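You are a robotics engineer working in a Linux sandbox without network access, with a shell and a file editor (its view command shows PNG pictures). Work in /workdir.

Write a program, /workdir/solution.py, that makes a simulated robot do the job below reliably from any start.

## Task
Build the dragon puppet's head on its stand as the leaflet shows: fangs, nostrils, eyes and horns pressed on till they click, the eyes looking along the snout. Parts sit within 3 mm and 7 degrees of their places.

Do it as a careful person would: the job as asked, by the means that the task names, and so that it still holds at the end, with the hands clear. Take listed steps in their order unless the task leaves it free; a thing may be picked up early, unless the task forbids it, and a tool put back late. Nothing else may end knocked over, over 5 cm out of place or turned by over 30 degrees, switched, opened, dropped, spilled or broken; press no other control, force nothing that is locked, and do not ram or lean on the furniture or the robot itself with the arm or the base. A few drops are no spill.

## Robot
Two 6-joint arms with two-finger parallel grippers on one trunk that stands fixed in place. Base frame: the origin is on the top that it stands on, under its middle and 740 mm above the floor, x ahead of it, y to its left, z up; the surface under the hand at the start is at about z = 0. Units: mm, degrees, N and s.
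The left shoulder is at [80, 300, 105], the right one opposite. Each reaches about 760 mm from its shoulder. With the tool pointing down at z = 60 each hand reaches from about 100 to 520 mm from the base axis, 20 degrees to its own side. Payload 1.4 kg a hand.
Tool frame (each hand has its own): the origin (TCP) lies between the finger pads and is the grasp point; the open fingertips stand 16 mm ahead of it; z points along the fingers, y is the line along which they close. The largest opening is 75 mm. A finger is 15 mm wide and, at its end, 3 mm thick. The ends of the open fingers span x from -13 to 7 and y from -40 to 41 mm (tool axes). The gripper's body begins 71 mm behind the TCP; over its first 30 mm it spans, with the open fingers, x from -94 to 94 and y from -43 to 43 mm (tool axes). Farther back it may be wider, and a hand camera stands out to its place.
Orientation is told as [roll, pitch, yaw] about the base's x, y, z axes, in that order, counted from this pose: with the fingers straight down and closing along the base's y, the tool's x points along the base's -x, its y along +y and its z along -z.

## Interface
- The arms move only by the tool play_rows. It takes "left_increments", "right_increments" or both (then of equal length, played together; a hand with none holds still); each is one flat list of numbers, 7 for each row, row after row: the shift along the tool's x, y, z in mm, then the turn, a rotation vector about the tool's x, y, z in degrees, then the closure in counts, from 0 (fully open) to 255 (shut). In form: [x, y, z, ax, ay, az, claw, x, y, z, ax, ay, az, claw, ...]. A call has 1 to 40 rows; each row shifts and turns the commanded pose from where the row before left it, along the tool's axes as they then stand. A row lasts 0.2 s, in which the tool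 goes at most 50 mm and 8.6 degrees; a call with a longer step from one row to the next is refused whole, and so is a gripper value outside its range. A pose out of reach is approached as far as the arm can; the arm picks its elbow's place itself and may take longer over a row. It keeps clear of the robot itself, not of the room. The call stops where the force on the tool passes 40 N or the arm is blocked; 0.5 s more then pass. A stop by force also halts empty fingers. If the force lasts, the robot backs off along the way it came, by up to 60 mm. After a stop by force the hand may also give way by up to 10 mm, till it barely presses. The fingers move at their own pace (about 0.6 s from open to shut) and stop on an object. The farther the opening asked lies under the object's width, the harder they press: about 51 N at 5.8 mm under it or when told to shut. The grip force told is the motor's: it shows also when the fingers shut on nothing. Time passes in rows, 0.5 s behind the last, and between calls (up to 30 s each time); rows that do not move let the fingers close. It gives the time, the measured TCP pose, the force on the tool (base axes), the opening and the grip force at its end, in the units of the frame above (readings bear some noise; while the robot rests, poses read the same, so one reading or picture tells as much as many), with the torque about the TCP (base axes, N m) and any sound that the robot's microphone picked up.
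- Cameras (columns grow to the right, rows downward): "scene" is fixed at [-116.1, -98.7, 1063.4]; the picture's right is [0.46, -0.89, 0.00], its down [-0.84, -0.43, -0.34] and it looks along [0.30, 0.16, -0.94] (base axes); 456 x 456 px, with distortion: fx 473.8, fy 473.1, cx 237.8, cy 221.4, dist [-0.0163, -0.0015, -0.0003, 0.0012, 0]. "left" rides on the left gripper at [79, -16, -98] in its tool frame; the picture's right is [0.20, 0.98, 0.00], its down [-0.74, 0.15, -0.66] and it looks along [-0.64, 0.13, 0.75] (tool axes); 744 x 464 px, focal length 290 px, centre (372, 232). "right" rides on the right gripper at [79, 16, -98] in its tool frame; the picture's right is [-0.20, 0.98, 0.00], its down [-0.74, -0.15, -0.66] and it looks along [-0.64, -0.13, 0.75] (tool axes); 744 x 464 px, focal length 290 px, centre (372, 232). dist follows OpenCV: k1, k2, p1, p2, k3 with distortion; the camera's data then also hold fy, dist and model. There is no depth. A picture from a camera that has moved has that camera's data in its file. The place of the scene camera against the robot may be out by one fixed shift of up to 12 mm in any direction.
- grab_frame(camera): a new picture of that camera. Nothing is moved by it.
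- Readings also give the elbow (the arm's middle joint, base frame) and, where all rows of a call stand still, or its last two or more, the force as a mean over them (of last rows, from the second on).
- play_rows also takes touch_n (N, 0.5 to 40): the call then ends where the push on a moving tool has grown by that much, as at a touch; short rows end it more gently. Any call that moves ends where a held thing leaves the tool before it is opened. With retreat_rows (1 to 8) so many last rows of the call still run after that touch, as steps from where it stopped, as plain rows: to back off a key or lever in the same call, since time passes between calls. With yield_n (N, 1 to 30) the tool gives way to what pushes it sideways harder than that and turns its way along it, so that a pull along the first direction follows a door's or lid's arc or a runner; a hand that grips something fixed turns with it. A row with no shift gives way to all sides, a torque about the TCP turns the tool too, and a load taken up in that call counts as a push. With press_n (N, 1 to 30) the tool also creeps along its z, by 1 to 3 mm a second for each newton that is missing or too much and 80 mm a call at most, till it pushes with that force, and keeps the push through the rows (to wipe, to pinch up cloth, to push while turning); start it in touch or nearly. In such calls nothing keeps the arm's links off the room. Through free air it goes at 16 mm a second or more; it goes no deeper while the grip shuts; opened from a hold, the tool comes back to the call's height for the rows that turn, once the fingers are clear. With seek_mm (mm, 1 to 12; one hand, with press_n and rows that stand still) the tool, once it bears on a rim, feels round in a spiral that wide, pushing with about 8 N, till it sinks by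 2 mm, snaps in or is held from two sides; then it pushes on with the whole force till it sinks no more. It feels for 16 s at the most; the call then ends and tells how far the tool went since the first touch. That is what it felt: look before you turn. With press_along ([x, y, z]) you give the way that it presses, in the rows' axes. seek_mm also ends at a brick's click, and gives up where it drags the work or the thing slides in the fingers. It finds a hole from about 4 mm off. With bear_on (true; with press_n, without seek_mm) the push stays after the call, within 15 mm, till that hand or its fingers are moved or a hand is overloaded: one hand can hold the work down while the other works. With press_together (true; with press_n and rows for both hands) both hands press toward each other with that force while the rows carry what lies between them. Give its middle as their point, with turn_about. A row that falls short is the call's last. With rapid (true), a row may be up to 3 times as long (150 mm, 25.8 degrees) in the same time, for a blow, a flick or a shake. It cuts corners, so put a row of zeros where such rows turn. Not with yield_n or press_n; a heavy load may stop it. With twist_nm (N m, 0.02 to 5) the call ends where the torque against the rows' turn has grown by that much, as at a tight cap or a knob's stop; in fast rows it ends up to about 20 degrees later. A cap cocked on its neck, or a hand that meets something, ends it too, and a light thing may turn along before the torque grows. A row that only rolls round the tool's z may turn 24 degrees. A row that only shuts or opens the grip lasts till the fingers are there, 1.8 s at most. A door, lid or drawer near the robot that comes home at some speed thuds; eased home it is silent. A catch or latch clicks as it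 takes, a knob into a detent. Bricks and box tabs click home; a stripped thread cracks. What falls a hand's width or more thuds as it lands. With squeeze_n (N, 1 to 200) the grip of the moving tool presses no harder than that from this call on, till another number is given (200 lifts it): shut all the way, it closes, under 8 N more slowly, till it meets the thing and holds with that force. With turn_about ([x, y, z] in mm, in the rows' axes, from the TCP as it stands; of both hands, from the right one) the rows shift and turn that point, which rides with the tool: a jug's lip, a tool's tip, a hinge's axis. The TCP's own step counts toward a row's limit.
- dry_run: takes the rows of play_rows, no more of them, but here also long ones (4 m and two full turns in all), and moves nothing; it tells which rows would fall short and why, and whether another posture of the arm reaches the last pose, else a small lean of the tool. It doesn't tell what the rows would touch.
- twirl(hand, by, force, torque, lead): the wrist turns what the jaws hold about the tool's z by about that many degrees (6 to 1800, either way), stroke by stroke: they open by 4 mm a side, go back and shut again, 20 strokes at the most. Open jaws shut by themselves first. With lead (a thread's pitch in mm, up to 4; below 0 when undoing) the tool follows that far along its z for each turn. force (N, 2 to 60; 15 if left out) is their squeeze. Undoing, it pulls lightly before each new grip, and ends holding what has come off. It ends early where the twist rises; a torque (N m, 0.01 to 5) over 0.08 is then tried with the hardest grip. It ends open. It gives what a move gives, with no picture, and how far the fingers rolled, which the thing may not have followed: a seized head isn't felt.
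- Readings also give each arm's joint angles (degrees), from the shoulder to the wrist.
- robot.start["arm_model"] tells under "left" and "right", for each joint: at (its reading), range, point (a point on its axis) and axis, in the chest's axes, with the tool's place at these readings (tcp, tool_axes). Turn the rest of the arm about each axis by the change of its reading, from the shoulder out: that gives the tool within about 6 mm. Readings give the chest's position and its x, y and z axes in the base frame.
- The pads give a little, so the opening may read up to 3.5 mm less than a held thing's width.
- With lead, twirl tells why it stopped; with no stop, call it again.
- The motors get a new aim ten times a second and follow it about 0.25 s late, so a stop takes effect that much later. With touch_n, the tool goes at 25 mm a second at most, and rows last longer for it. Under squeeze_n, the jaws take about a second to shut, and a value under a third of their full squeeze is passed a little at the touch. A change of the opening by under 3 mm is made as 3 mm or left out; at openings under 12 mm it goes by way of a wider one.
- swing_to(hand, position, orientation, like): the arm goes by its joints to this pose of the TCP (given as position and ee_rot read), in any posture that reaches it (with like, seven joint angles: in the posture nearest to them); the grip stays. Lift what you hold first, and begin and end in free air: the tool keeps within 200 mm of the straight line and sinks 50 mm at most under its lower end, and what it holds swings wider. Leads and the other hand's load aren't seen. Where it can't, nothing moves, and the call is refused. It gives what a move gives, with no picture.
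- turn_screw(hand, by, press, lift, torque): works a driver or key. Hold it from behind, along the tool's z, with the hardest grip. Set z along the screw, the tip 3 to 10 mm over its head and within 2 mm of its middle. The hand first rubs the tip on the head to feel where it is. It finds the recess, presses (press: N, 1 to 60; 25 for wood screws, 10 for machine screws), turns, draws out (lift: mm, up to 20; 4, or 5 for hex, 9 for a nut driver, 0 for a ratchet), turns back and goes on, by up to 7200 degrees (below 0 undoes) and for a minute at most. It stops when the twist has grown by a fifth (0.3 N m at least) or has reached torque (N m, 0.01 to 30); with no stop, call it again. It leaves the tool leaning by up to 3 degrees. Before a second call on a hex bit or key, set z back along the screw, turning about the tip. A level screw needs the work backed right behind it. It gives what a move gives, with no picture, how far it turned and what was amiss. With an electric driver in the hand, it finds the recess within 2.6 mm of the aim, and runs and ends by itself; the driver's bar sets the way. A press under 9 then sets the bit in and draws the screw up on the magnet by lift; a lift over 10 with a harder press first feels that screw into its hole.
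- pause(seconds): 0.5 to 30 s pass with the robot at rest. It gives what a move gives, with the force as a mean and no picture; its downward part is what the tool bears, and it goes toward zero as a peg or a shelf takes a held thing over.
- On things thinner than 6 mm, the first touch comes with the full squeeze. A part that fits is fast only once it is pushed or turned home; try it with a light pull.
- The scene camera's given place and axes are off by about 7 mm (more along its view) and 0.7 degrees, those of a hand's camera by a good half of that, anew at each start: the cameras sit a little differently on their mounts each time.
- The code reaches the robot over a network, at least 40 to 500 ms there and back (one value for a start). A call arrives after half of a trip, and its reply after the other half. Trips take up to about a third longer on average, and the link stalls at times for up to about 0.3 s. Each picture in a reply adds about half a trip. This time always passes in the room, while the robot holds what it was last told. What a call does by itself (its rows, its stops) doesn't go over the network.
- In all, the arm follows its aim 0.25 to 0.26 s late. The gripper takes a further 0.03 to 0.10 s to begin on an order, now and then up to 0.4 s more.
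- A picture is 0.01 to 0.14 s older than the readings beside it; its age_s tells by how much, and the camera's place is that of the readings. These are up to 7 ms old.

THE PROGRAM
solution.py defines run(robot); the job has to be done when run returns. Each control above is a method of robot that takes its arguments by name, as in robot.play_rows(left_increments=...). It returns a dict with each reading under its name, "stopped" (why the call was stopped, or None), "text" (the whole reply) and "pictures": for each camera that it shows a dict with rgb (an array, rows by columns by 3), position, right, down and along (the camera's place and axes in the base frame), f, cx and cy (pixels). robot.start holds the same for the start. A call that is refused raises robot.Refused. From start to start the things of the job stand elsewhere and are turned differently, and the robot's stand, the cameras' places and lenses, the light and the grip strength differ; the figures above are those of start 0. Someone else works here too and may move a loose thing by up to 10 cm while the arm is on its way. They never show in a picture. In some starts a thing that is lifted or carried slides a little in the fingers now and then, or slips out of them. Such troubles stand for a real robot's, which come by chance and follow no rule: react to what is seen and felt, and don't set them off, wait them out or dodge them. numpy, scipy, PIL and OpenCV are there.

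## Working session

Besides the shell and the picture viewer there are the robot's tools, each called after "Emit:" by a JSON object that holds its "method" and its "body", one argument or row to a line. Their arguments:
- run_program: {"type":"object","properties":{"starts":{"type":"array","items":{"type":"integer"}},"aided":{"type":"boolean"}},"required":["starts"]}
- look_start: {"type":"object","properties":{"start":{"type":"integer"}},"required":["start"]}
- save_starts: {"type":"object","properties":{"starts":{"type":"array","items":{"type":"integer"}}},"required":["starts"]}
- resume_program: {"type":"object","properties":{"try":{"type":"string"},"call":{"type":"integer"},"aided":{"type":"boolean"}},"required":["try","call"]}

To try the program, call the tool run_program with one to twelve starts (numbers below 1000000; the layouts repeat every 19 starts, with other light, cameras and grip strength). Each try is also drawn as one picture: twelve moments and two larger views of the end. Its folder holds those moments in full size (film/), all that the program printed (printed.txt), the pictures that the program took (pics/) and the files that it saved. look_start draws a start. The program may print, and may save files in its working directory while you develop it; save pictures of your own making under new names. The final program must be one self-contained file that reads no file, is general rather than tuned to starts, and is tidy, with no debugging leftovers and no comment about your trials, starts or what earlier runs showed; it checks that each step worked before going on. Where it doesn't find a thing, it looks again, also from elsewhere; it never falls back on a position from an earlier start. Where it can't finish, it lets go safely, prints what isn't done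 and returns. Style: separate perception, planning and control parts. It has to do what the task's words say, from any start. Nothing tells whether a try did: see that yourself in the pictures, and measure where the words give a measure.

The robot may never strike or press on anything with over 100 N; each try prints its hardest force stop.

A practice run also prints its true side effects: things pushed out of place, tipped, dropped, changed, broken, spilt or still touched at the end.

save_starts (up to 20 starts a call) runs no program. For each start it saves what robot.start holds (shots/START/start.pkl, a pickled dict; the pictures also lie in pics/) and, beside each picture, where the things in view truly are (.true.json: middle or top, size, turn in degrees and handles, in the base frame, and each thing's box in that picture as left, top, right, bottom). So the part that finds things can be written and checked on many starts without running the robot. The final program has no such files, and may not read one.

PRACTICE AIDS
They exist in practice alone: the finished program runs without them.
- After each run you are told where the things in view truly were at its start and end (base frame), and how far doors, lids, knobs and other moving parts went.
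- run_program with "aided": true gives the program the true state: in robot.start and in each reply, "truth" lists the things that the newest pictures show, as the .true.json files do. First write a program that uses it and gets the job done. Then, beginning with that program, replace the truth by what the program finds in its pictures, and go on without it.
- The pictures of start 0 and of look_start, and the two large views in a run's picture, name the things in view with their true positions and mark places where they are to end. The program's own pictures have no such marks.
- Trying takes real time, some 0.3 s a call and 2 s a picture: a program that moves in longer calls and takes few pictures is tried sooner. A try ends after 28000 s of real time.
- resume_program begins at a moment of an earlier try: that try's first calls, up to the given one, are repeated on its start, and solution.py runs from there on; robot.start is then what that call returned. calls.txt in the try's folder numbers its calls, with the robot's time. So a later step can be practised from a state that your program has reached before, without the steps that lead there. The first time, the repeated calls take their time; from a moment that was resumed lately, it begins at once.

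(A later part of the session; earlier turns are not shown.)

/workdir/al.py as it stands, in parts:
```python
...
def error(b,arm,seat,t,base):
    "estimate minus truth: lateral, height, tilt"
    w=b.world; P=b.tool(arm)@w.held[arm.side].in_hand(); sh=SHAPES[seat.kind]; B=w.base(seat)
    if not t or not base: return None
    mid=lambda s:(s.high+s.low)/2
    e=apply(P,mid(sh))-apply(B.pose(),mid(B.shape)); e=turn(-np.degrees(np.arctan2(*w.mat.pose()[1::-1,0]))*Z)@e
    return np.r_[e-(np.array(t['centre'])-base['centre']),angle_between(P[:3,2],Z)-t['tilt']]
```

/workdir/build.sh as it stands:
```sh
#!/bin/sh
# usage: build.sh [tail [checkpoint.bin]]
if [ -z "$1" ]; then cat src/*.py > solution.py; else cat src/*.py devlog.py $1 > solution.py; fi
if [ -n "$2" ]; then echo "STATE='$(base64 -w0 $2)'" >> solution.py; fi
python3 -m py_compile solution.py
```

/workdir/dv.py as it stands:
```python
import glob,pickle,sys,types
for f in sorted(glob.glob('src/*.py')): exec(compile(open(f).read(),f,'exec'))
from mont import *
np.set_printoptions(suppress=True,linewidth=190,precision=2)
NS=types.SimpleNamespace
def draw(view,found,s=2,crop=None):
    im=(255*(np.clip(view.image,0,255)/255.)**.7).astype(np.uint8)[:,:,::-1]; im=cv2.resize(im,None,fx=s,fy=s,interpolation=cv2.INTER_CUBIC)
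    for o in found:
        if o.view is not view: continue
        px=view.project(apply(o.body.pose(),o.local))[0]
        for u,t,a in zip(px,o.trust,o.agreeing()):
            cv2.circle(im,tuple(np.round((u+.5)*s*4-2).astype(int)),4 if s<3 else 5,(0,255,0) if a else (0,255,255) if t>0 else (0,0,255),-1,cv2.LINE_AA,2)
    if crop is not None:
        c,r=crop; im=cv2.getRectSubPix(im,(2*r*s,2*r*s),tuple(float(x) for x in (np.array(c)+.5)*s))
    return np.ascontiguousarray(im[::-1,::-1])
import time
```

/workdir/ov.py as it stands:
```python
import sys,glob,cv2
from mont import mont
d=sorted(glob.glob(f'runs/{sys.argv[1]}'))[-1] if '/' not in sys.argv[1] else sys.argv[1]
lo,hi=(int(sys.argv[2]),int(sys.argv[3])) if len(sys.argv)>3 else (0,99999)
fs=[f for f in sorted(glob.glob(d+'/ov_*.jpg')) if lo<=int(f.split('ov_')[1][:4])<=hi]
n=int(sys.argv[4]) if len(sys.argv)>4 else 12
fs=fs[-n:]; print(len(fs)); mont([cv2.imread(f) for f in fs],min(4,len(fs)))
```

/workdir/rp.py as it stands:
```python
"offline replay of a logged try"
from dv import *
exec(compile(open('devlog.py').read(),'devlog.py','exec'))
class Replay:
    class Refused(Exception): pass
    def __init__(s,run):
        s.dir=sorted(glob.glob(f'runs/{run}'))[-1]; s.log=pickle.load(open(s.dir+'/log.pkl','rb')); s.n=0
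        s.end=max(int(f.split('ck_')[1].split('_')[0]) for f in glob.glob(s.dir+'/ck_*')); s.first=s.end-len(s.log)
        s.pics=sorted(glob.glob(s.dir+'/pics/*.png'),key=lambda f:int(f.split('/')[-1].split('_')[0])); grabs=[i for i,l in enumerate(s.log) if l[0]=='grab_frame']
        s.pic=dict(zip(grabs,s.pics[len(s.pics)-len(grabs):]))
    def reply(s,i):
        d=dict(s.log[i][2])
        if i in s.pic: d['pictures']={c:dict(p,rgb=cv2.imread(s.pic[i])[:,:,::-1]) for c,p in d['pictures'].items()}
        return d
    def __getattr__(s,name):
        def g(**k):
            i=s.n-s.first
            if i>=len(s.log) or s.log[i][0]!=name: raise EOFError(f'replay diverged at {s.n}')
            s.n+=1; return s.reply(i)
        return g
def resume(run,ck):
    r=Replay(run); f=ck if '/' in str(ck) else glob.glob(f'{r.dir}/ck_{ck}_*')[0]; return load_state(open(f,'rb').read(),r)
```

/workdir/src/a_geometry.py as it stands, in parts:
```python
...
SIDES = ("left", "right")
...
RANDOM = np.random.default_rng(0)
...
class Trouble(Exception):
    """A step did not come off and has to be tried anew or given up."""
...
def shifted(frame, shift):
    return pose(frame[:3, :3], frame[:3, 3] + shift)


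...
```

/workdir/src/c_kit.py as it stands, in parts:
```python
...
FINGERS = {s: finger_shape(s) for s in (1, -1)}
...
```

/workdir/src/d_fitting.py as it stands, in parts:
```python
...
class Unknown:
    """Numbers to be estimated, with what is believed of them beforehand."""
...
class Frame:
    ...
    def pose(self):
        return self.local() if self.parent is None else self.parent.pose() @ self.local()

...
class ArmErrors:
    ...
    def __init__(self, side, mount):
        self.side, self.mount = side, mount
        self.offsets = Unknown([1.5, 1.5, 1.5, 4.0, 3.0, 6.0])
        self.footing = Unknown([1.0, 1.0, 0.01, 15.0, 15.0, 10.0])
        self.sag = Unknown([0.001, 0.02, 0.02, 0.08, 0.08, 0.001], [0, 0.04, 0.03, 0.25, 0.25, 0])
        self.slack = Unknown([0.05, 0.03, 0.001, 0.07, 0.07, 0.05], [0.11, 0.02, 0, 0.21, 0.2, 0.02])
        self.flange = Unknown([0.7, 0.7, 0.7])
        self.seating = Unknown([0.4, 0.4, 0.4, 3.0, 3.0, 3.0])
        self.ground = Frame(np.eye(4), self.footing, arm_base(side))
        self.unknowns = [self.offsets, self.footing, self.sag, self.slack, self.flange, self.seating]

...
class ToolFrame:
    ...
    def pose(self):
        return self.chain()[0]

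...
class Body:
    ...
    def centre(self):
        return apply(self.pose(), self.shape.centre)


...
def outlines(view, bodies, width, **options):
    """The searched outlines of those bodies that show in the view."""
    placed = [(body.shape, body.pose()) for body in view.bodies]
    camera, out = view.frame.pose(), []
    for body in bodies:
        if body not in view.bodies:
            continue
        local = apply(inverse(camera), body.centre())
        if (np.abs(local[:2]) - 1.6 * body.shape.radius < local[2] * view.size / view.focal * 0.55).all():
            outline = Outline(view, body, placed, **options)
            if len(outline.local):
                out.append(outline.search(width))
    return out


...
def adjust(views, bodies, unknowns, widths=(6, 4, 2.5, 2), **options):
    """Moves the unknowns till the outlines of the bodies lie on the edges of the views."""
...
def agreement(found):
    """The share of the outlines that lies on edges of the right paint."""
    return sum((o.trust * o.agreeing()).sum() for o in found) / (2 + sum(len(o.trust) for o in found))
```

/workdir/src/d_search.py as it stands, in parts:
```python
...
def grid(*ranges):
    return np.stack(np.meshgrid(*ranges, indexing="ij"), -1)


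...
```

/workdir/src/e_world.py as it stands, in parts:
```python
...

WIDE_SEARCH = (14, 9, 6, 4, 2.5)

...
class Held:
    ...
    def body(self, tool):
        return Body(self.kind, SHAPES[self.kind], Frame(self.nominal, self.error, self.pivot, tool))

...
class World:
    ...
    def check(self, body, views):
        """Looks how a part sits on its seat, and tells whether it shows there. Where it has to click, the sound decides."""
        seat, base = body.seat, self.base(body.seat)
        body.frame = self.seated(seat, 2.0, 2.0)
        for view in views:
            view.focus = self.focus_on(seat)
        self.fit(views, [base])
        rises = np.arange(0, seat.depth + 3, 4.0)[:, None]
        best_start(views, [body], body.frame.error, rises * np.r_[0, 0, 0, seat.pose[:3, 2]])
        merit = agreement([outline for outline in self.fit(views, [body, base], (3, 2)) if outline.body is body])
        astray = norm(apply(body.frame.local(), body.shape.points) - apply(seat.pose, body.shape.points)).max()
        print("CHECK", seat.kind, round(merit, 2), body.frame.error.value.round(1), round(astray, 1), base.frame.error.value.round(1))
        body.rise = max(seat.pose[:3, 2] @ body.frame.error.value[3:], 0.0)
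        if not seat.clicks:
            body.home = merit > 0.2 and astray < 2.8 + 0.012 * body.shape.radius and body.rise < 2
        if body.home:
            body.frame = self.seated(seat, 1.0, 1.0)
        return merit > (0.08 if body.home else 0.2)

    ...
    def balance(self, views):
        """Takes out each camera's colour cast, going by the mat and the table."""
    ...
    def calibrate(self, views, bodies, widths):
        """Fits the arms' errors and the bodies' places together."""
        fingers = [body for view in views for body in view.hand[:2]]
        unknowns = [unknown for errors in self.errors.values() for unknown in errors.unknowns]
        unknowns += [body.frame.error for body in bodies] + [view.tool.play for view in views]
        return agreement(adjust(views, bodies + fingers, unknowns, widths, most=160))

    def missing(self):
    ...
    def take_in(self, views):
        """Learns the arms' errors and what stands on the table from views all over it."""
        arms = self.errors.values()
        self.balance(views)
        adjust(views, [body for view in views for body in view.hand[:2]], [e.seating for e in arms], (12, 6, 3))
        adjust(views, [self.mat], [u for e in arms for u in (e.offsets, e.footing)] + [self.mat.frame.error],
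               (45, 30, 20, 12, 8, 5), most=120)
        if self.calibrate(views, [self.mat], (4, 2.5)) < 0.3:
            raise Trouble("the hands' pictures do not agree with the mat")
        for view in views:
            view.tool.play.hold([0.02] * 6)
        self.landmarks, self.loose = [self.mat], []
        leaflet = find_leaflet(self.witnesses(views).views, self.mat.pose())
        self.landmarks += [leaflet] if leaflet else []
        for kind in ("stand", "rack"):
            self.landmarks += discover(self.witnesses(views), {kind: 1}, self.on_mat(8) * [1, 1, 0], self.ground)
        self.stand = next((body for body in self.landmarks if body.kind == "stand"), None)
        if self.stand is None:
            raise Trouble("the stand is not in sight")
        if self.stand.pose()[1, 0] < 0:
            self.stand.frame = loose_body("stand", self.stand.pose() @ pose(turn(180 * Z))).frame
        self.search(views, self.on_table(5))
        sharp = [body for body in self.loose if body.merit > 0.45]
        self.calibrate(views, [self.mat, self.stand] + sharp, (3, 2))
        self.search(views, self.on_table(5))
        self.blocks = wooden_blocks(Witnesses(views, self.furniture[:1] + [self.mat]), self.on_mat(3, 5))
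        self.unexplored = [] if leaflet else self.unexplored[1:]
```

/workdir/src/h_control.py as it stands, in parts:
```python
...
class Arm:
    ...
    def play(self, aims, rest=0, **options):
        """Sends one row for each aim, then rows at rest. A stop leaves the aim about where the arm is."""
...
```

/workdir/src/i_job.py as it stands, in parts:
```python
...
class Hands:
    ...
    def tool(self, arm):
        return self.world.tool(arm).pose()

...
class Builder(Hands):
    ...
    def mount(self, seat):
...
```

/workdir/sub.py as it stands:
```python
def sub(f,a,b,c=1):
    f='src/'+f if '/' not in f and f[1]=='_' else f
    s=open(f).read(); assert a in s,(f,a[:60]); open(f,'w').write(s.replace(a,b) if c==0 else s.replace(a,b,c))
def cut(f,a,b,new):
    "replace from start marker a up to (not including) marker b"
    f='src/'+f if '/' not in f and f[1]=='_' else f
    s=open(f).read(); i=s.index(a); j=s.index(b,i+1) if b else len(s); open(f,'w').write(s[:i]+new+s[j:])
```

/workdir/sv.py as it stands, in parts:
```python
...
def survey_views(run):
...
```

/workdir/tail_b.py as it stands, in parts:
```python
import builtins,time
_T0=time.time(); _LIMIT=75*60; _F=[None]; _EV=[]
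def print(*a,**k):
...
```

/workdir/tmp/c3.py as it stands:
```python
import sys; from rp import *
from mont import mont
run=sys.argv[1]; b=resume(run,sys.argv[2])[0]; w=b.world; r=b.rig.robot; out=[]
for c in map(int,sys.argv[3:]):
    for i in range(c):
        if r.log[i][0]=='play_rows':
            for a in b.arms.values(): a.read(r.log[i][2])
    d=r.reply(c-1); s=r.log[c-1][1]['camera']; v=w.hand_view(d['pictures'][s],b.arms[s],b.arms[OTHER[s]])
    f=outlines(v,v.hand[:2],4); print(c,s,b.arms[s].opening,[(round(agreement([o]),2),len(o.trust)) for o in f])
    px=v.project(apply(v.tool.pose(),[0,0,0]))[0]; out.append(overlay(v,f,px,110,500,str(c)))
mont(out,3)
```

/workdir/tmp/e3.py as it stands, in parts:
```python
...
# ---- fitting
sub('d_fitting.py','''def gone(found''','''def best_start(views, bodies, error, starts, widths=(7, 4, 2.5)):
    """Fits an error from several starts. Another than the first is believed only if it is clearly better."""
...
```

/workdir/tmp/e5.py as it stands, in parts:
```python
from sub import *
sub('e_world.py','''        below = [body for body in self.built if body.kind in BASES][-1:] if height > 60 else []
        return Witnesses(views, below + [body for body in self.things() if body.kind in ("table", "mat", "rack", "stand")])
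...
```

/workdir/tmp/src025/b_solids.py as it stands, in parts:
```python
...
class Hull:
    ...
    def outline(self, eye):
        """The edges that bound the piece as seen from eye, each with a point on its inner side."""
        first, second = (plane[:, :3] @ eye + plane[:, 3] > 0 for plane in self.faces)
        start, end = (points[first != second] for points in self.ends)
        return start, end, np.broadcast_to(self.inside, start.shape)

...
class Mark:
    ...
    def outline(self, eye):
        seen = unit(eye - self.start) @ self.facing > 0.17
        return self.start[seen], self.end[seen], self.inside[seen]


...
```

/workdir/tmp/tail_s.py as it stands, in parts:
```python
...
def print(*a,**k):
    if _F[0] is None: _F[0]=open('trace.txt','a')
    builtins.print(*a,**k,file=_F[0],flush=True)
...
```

View /workdir/tmp/a.png

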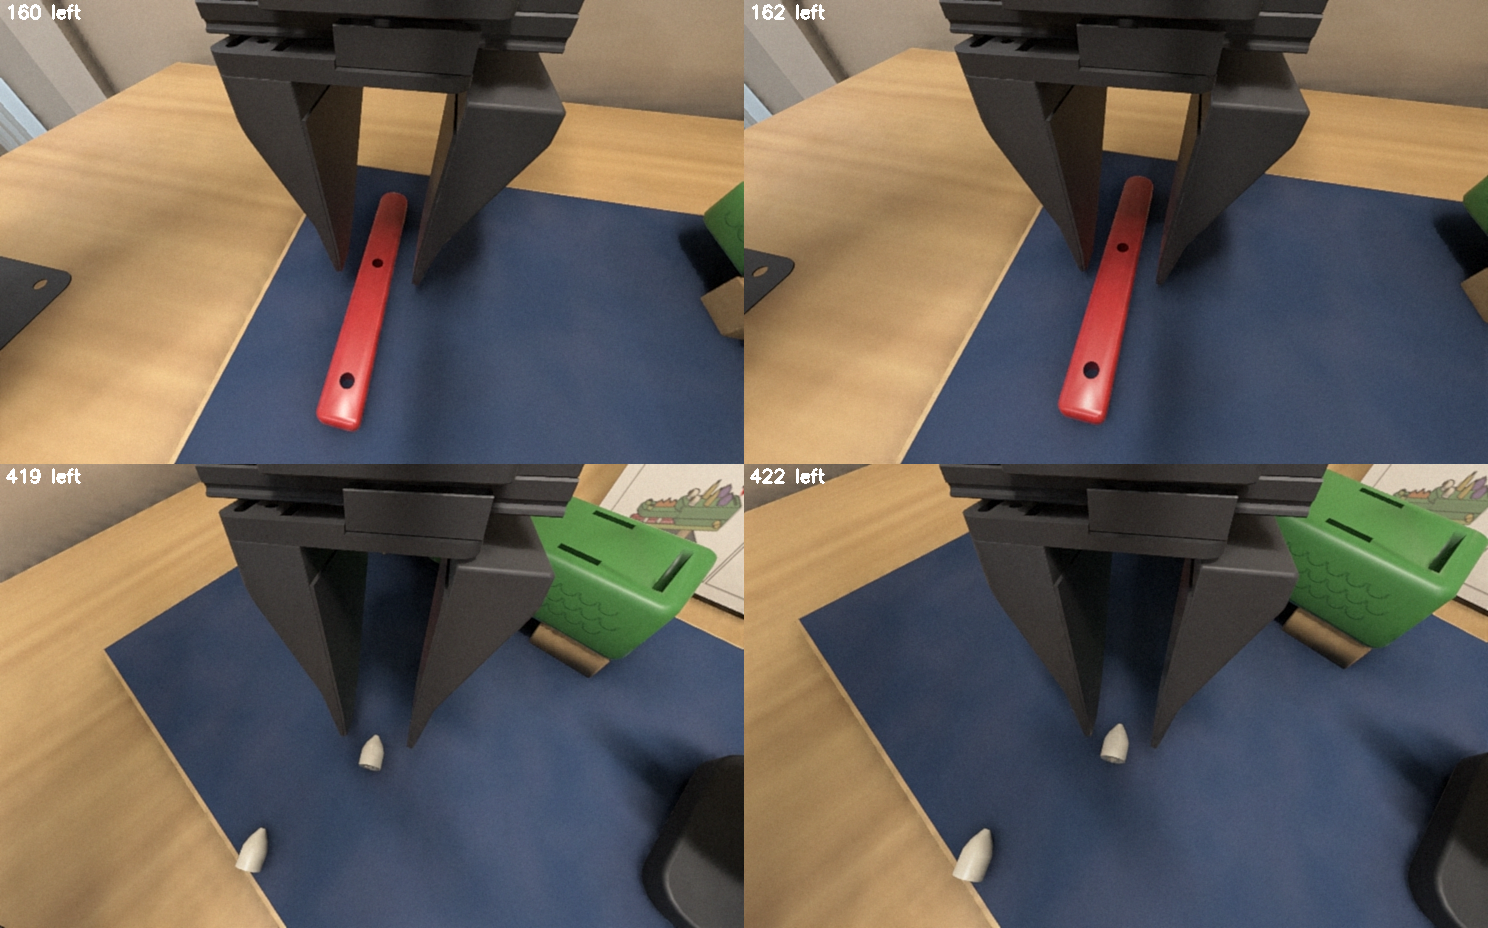

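```bash
cd /workdir && export OMP_NUM_THREADS=1 OPENBLAS_NUM_THREADS=1 && PYTHONPATH=.:$PYTHONPATH python3 tmp/c3.py 026_start7 146 154 162 422
```

```text
154 left 70.3 [(np.float64(0.7), 48), (np.float64(0.03), 46)]
162 left 30.5 [(np.float64(0.0), 46), (np.float64(0.0), 28)]
422 left 26.0 [(np.float64(0.01), 45), (np.float64(0.0), 27)]
```

View /workdir/tmp/a.png

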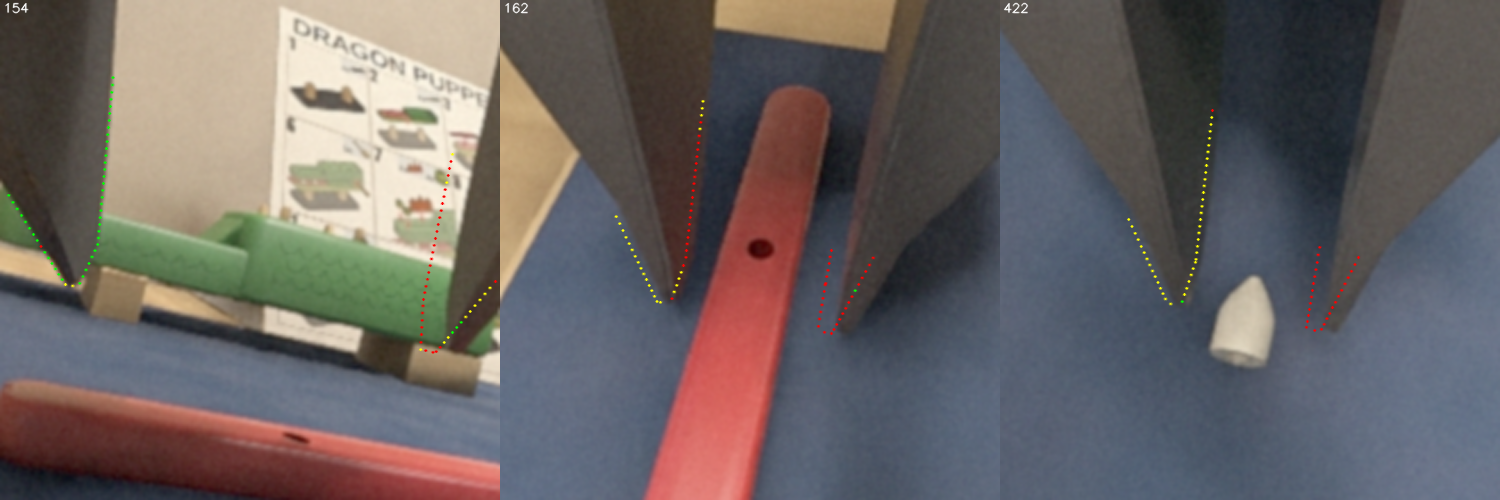

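```bash
cd /workdir && export OMP_NUM_THREADS=1 OPENBLAS_NUM_THREADS=1 && cat > tmp/c4.py <<'EOF'
import sys; from sv import *
def fingers_ag(views): 
    f=[o for v in views for o in outlines(v,v.hand[:2],2.5)]
    return [round(float(agreement([o for o in f if o.body.shape is FINGERS[s]])),2) for s in (1,-1)]
for run in sys.argv[1:]:
    w,views=survey_views(run); w.balance(views)
    for s in SIDES:
        e=w.errors[s]; own=[v for v in views if v.tool.errors.side==s]; fg=[b for v in own for b in v.hand[:2]]
        adjust(own,fg,[e.seating],(12,6,3)); a=fingers_ag(own); v0=e.seating.value.copy()
        e.seating.value=e.seating.value*0; t=time.time()
        starts=np.c_[np.zeros((27,3)),grid([0,-5,5],[0,-5,5],[0,-8,8]).reshape(-1,3)@e.mount[:3,:3].T]
        res=[]
        for st in starts:
            e.seating.expected=e.seating.value=st; f=adjust(own[::3],fg,[e.seating],(12,6,3)); res.append((agreement(f),e.seating.value))
        best=max(res,key=lambda r:r[0]); e.seating.expected=0*st; e.seating.value=best[1]; adjust(own,fg,[e.seating],(3,2))
        print(run[4:],s[0],len(own),a,'->',fingers_ag(own),'cam',(v0[3:]@e.mount[:3,:3]).round(1),(e.seating.value[3:]@e.mount[:3,:3]).round(1),e.seating.value[:3].round(1),sum(r[0]>0.9*best[0] for r in res),f'{time.time()-t:.0f}s')
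EOF
(PYTHONPATH=.:$PYTHONPATH python3 tmp/c4.py 026_start7 026_start15 025_start1 025_start2 025_start3 025_start5 > tmp/o1.txt 2>&1 &); PYTHONPATH=.:$PYTHONPATH python3 tmp/c4.py 025_start9 025_start10 025_start13 025_start16 025_start17 ; sleep 15; cat tmp/o1.txt
```

```text
start9 l 13 [0.51, 0.58] -> [0.51, 0.58] cam [-2.2  2.6  6.5] [-2.2  2.6  6.5] [-0.  -0.2  0.5] 12 3s
start9 r 9 [0.63, 0.64] -> [0.63, 0.64] cam [ 1.2 -0.7 -3. ] [ 1.2 -0.7 -3. ] [-0.6  0.3 -0.2] 15 2s
start10 l 12 [0.7, 0.66] -> [0.7, 0.66] cam [ 4.  -1.6  0.4] [ 4.  -1.6  0.4] [-0.   0.1  0.1] 17 2s
start10 r 10 [0.62, 0.57] -> [0.62, 0.57] cam [-0.3 -0.7 -0.3] [-0.3 -0.8 -0.2] [-0.4 -0.2  0. ] 20 2s
start13 l 13 [0.72, 0.75] -> [0.72, 0.75] cam [-3.1 -0.5  5.9] [-3.1 -0.6  5.9] [0.  0.3 0.3] 17 3s
start13 r 9 [0.71, 0.68] -> [0.71, 0.68] cam [-3.7  1.  -4.1] [-3.8  0.9 -4.1] [ 0.1 -0.2 -0.4] 17 2s
start16 l 15 [0.57, 0.51] -> [0.57, 0.51] cam [ 2.7 -1.   5.6] [ 2.7 -1.   5.6] [0.  0.1 0.1] 16 2s
start16 r 7 [0.74, 0.57] -> [0.75, 0.57] cam [-4.9 -0.6 -2.5] [-5.  -0.6 -2.5] [-0.1  0.2 -0.2] 14 2s
start17 l 11 [0.51, 0.71] -> [0.51, 0.71] cam [1.7 4.5 1.9] [1.7 4.6 1.9] [ 0.1  0.1 -0.1] 17 2s
start17 r 11 [0.65, 0.63] -> [0.65, 0.64] cam [ 1.6  0.3 -0.4] [ 1.6  0.3 -0.4] [ 0.1 -0.1 -0.3] 19 2s
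start7 l 11 [0.68, 0.02] -> [0.67, 0.73] cam [-1.2  2.3 -1.8] [3.8 0.7 8.8] [-0.4  0.2 -0.1] 12 2s
start7 r 11 [0.65, 0.69] -> [0.65, 0.69] cam [-2.1 -3.2  4.1] [-2.2 -3.2  4.1] [-0.   0.2 -0.3] 18 2s
start15 l 6 [0.7, 0.69] -> [0.7, 0.7] cam [4.3 4.6 3.9] [4.3 4.6 3.9] [ 0.2  0.  -0. ] 13 1s
start15 r 16 [0.69, 0.64] -> [0.68, 0.64] cam [-2.7  0.3 -2.3] [-2.7  0.2 -2.3] [ 0.3 -0.3 -0. ] 19 3s
start1 l 13 [0.72, 0.74] -> [0.72, 0.74] cam [-0.3  0.7 -1.1] [-0.3  0.7 -1.1] [-0.2 -0.   0.3] 21 3s
start1 r 9 [0.64, 0.61] -> [0.64, 0.61] cam [ 0.1 -0.4  0.5] [ 0.2 -0.4  0.5] [-0.1  0.2 -0.1] 19 2s
start2 l 16 [0.66, 0.72] -> [0.66, 0.72] cam [ 0.2  0.5 -7.9] [ 0.2  0.6 -7.9] [0.1 0.3 0.2] 19 3s
start2 r 6 [0.71, 0.58] -> [0.71, 0.58] cam [ 2.3  0.4 -1.4] [ 2.4  0.4 -1.4] [-0.2  0.3 -0.4] 16 1s
start3 l 12 [0.53, 0.61] -> [0.53, 0.61] cam [1.9 6.8 3.3] [2.1 6.7 3.3] [-0.  -0.1 -0. ] 13 2s
start3 r 10 [0.7, 0.68] -> [0.7, 0.68] cam [1.  2.  1.1] [1.  2.  1.1] [-0.5  0.1 -0.2] 17 2s
start5 l 14 [0.74, 0.73] -> [0.74, 0.74] cam [-1.5  2.8  3.3] [-1.5  2.7  3.3] [-0.3 -0.   0.1] 19 2s
start5 r 8 [0.67, 0.65] -> [0.67, 0.65] cam [-3.6  0.5  3.4] [-3.6  0.5  3.4] [-0.   0.2 -0.4] 16 2s
```

```bash
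cd /workdir && export OMP_NUM_THREADS=1 OPENBLAS_NUM_THREADS=1 && cat > tmp/e6.py <<'EOF'
from sub import *
sub('e_world.py','''        adjust(views, [body for view in views for body in view.hand[:2]], [e.seating for e in arms], (12, 6, 3))
''','''        for errors in arms:
            seat_camera([view for view in views if view.tool.errors is errors][::2], errors)
''')
sub('e_world.py','''WIDE_SEARCH = ''','''def seat_camera(views, errors):
    """Finds how a camera sits on its mount from where it shows the hand's own fingers."""
    fingers, options = [finger for view in views for finger in view.hand[:2]], []
    for shift in grid([-6, 0, 6], [-6, 0, 6], [-9, 0, 9]).reshape(-1, 3):
        errors.seating.value = np.r_[0, 0, 0, errors.mount[:3, :3] @ shift]
        options.append((agreement(adjust(views, fingers, [errors.seating], (12, 6, 3))), errors.seating.value))
    errors.seating.value = max(options, key=lambda option: option[0])[1]


WIDE_SEARCH = ''')
sub('d_fitting.py','Unknown([0.4, 0.4, 0.4, 3.0, 3.0, 3.0])','Unknown([0.4, 0.4, 0.4, 4.0, 4.0, 4.0])')
EOF
PYTHONPATH=.:$PYTHONPATH python3 tmp/e6.py; cat > tmp/c5.py <<'EOF'
import sys; from sv import *
rng=np.random.default_rng(1)
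for run in sys.argv[1:]:
    w,views=survey_views(run); w.balance(views); arms=list(w.errors.values())
    for e in arms: seat_camera([v for v in views if v.tool.errors is e][::2],e)
    U=[u for e in arms for u in e.unknowns]+[w.mat.frame.error]+[v.tool.play for v in views]; V=[u.value.copy() for u in U]; E=[u.expected.copy() for u in U]; out=[]
    for k in range(6):
        for u,v,x in zip(U,V,E): u.value=v.copy(); u.expected=x.copy()
        if k:
            for e in arms: e.offsets.expected=e.offsets.value=rng.normal(size=6)*[.5,.5,.5,3,2,4]; e.footing.expected=e.footing.value=rng.normal(size=6)*[.3,.5,0,10,6,3]
            w.mat.frame.error.expected=w.mat.frame.error.value=rng.normal(size=6)*[0,0,.5,10,10,0]
        adjust(views, [w.mat], [u for e in arms for u in (e.offsets, e.footing)] + [w.mat.frame.error],(45, 30, 20, 12, 8, 5), most=120)
        w.calibrate(views,[w.mat],(4,2.5)); f=[o for v in views for o in outlines(v,[w.mat],2.5)]
        out.append('/'.join(f'{agreement([o for o in f if o.view.tool.errors is e])*100:.0f}' for e in arms))
    print(run,*out,flush=True)
EOF
(PYTHONPATH=.:$PYTHONPATH python3 tmp/c5.py 026_start7 026_start15 025_start1 025_start2 025_start3 025_start5 > tmp/o1.txt 2>&1 &); PYTHONPATH=.:$PYTHONPATH python3 tmp/c5.py 025_start9 025_start10 025_start13 025_start16 025_start17 ; sleep 25; cat tmp/o1.txt
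```

```text
025_start9 74/82 74/82 74/82 74/82 74/82 74/82
025_start10 71/74 71/74 38/73 71/74 71/73 71/74
025_start13 74/71 74/71 75/70 74/71 75/71 74/71
025_start16 69/73 69/73 69/73 69/73 69/73 69/73
025_start17 70/76 70/76 69/76 69/76 69/76 69/76
026_start7 67/71 67/71 67/71 67/71 67/71 67/71
026_start15 65/60 65/60 17/60 65/60 65/60 17/60
025_start1 75/65 75/65 75/65 75/65 75/65 75/65
025_start2 75/77 75/77 75/77 75/77 75/77 75/77
025_start3 69/75 69/75 69/75 69/75 69/75 69/75
025_start5 84/84 84/83 84/83 84/83 84/84 84/84
```

```bash
cd /workdir && export OMP_NUM_THREADS=1 OPENBLAS_NUM_THREADS=1 && cat > tmp/e7.py <<'EOF'
from sub import *
sub('e_world.py','''        return agreement(adjust(views, bodies + fingers, unknowns, widths, most=160))
''','''        return adjust(views, bodies + fingers, unknowns, widths, most=160)

    def calibrate_on_mat(self, views):
        """Finds the arms' errors from where their cameras show the mat. An arm that does not agree is begun anew."""
        arms = self.errors.values()
        coarse = [unknown for errors in arms for unknown in (errors.offsets, errors.footing)] + [self.mat.frame.error]
        for least in np.linspace(0.55, 0.3, 8):
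            adjust(views, [self.mat], coarse, (45, 30, 20, 12, 8, 5), most=120)
            found = [outline for outline in self.calibrate(views, [self.mat], (4, 2.5)) if outline.body is self.mat]
            astray = [errors for errors in arms if agreement([o for o in found if o.view.tool.errors is errors]) < least]
            if not astray:
                return
            for unknown in [view.tool.play for view in views] + [u for e in astray for u in e.unknowns if u is not e.seating]:
                unknown.value = unknown.expected
            for errors in astray:
                errors.offsets.value = RANDOM.normal(size=6) * [0.5, 0.5, 0.5, 3, 2, 4]
        raise Trouble("the hands' pictures do not agree with the mat")
''')
cut('e_world.py','''        arms = self.errors.values()
        self.balance(views)''','''        for view in views:
            view.tool.play.hold''','''        self.balance(views)
        for errors in self.errors.values():
            seat_camera([view for view in views if view.tool.errors is errors][::2], errors)
        self.calibrate_on_mat(views)
''')
EOF
PYTHONPATH=.:$PYTHONPATH python3 tmp/e7.py; sed -n '/def take_in/,$p' src/e_world.py | head -12; cat > tmp/c5.py <<'EOF'
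import sys; from sv import *
rng=np.random.default_rng(1)
for run in sys.argv[1:]:
    w,views=survey_views(run); w.balance(views); arms=list(w.errors.values())
    for e in arms: seat_camera([v for v in views if v.tool.errors is e][::2],e)
    U=[u for e in arms for u in e.unknowns]+[w.mat.frame.error]+[v.tool.play for v in views]; V=[u.value.copy() for u in U]; E=[u.expected.copy() for u in U]; out=[]
    for k in range(8):
        for u,v,x in zip(U,V,E): u.value=v.copy(); u.expected=x.copy()
        if k:
            for e in arms: e.offsets.expected=e.offsets.value=rng.normal(size=6)*[.5,.5,.5,3,2,4]; e.footing.expected=e.footing.value=rng.normal(size=6)*[.3,.5,0,10,6,3]
            w.mat.frame.error.expected=w.mat.frame.error.value=rng.normal(size=6)*[0,0,.5,10,10,0]
        try: w.calibrate_on_mat(views)
        except Trouble: out.append('!')
        f=[o for v in views for o in outlines(v,[w.mat],2.5)]
        out.append('/'.join(f'{agreement([o for o in f if o.view.tool.errors is e])*100:.0f}' for e in arms))
    print(run,*out,flush=True)
EOF
(timeout 500 python3 sv.py 026_start7 025_start13 > tmp/o1.txt 2>&1 &); PYTHONPATH=.:$PYTHONPATH python3 tmp/c5.py 026_start15 025_start10 026_start15; sleep 60; cat tmp/o1.txt
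```

```text
    def take_in(self, views):
        """Learns the arms' errors and what stands on the table from views all over it."""
        self.balance(views)
        for errors in self.errors.values():
            seat_camera([view for view in views if view.tool.errors is errors][::2], errors)
        self.calibrate_on_mat(views)
        for view in views:
            view.tool.play.hold([0.02] * 6)
        self.landmarks, self.loose = [self.mat], []
        leaflet = find_leaflet(self.witnesses(views).views, self.mat.pose())
        self.landmarks += [leaflet] if leaflet else []
        for kind in ("stand", "rack"):
026_start15 65/60 65/60 65/60 65/60 65/60 65/60 65/60 65/60
025_start10 71/74 71/74 71/73 71/74 71/74 71/74 71/74 71/74
026_start15 65/60 65/60 65/60 65/60 65/60 65/60 65/60 65/60
026_start7 60s lea50 sta70 rac58 sku59 jaw75 ton86 fri62 cre77 ear93 ear89 hor87 hor76 pin57 nos78 nos71 fan85 fan77 eye68 fan56 fan36 eye36 {}
025_start13 47s lea51 sta74 rac65 sku64 jaw77 ton88 fri62 cre77 ear92 ear87 hor91 hor72 pin60 nos75 nos50 fan81 fan78 fan76 fan66 eye65 eye35 {}
```

```bash
cd /workdir && export OMP_NUM_THREADS=1 OPENBLAS_NUM_THREADS=1; python3 ov.py 026_start7 376 409 8; python3 - <<'EOF'
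from rp import *
w=resume('026_start7',sorted(glob.glob('runs/026_start7/ck_47*'))[0])[0].world
print([(b.kind,b.centre().round(),round(b.merit,2)) for b in w.loose if b.kind in('fang','eye')])
EOF
```

```text
6
[('eye', array([ 309., -113.,   23.]), np.float64(0.67)), ('eye', array([  79., -160.,   13.]), np.float64(0.35)), ('fang', array([204., 331.,  13.]), np.float64(0.65)), ('fang', array([281., 317.,  14.]), np.float64(0.66))]
```

View /workdir/tmp/a.png

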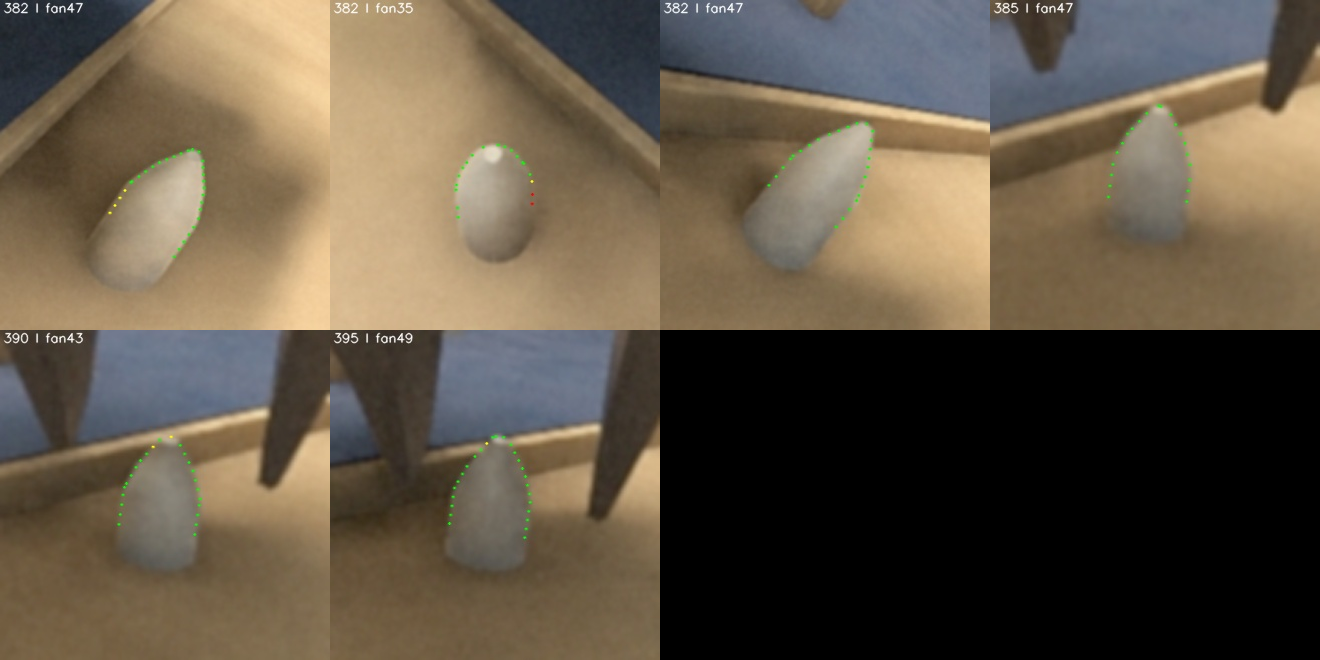

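```bash
cd /workdir && export OMP_NUM_THREADS=1 OPENBLAS_NUM_THREADS=1 && cat > tmp/e8.py <<'EOF'
from sub import *
sub('d_fitting.py','''    """The searched outlines of those bodies that show in the view."""
    placed = [(body.shape, body.pose()) for body in view.bodies]
''','''    """The searched outlines of those bodies that show in the view. The ground hides only what lies deep in it."""
    placed = [(body.shape, shifted(body.pose(), -2.5 * Z * (body.kind in ("table", "mat")))) for body in view.bodies]
''')
EOF
PYTHONPATH=.:$PYTHONPATH python3 tmp/e8.py; timeout 300 python3 sv.py 026_start7; sed -i 's/_LIMIT=75\*60/_LIMIT=85*60/' tail_b.py; ./build.sh tail_b.py; cp -r src tmp/src027
```

```text
026_start7 56s lea50 sta70 rac60 sku59 jaw75 ton86 fri62 cre77 ear93 ear89 hor87 hor76 pin57 nos80 nos71 fan86 fan76 eye68 fan57 fan37 eye36 {}
```

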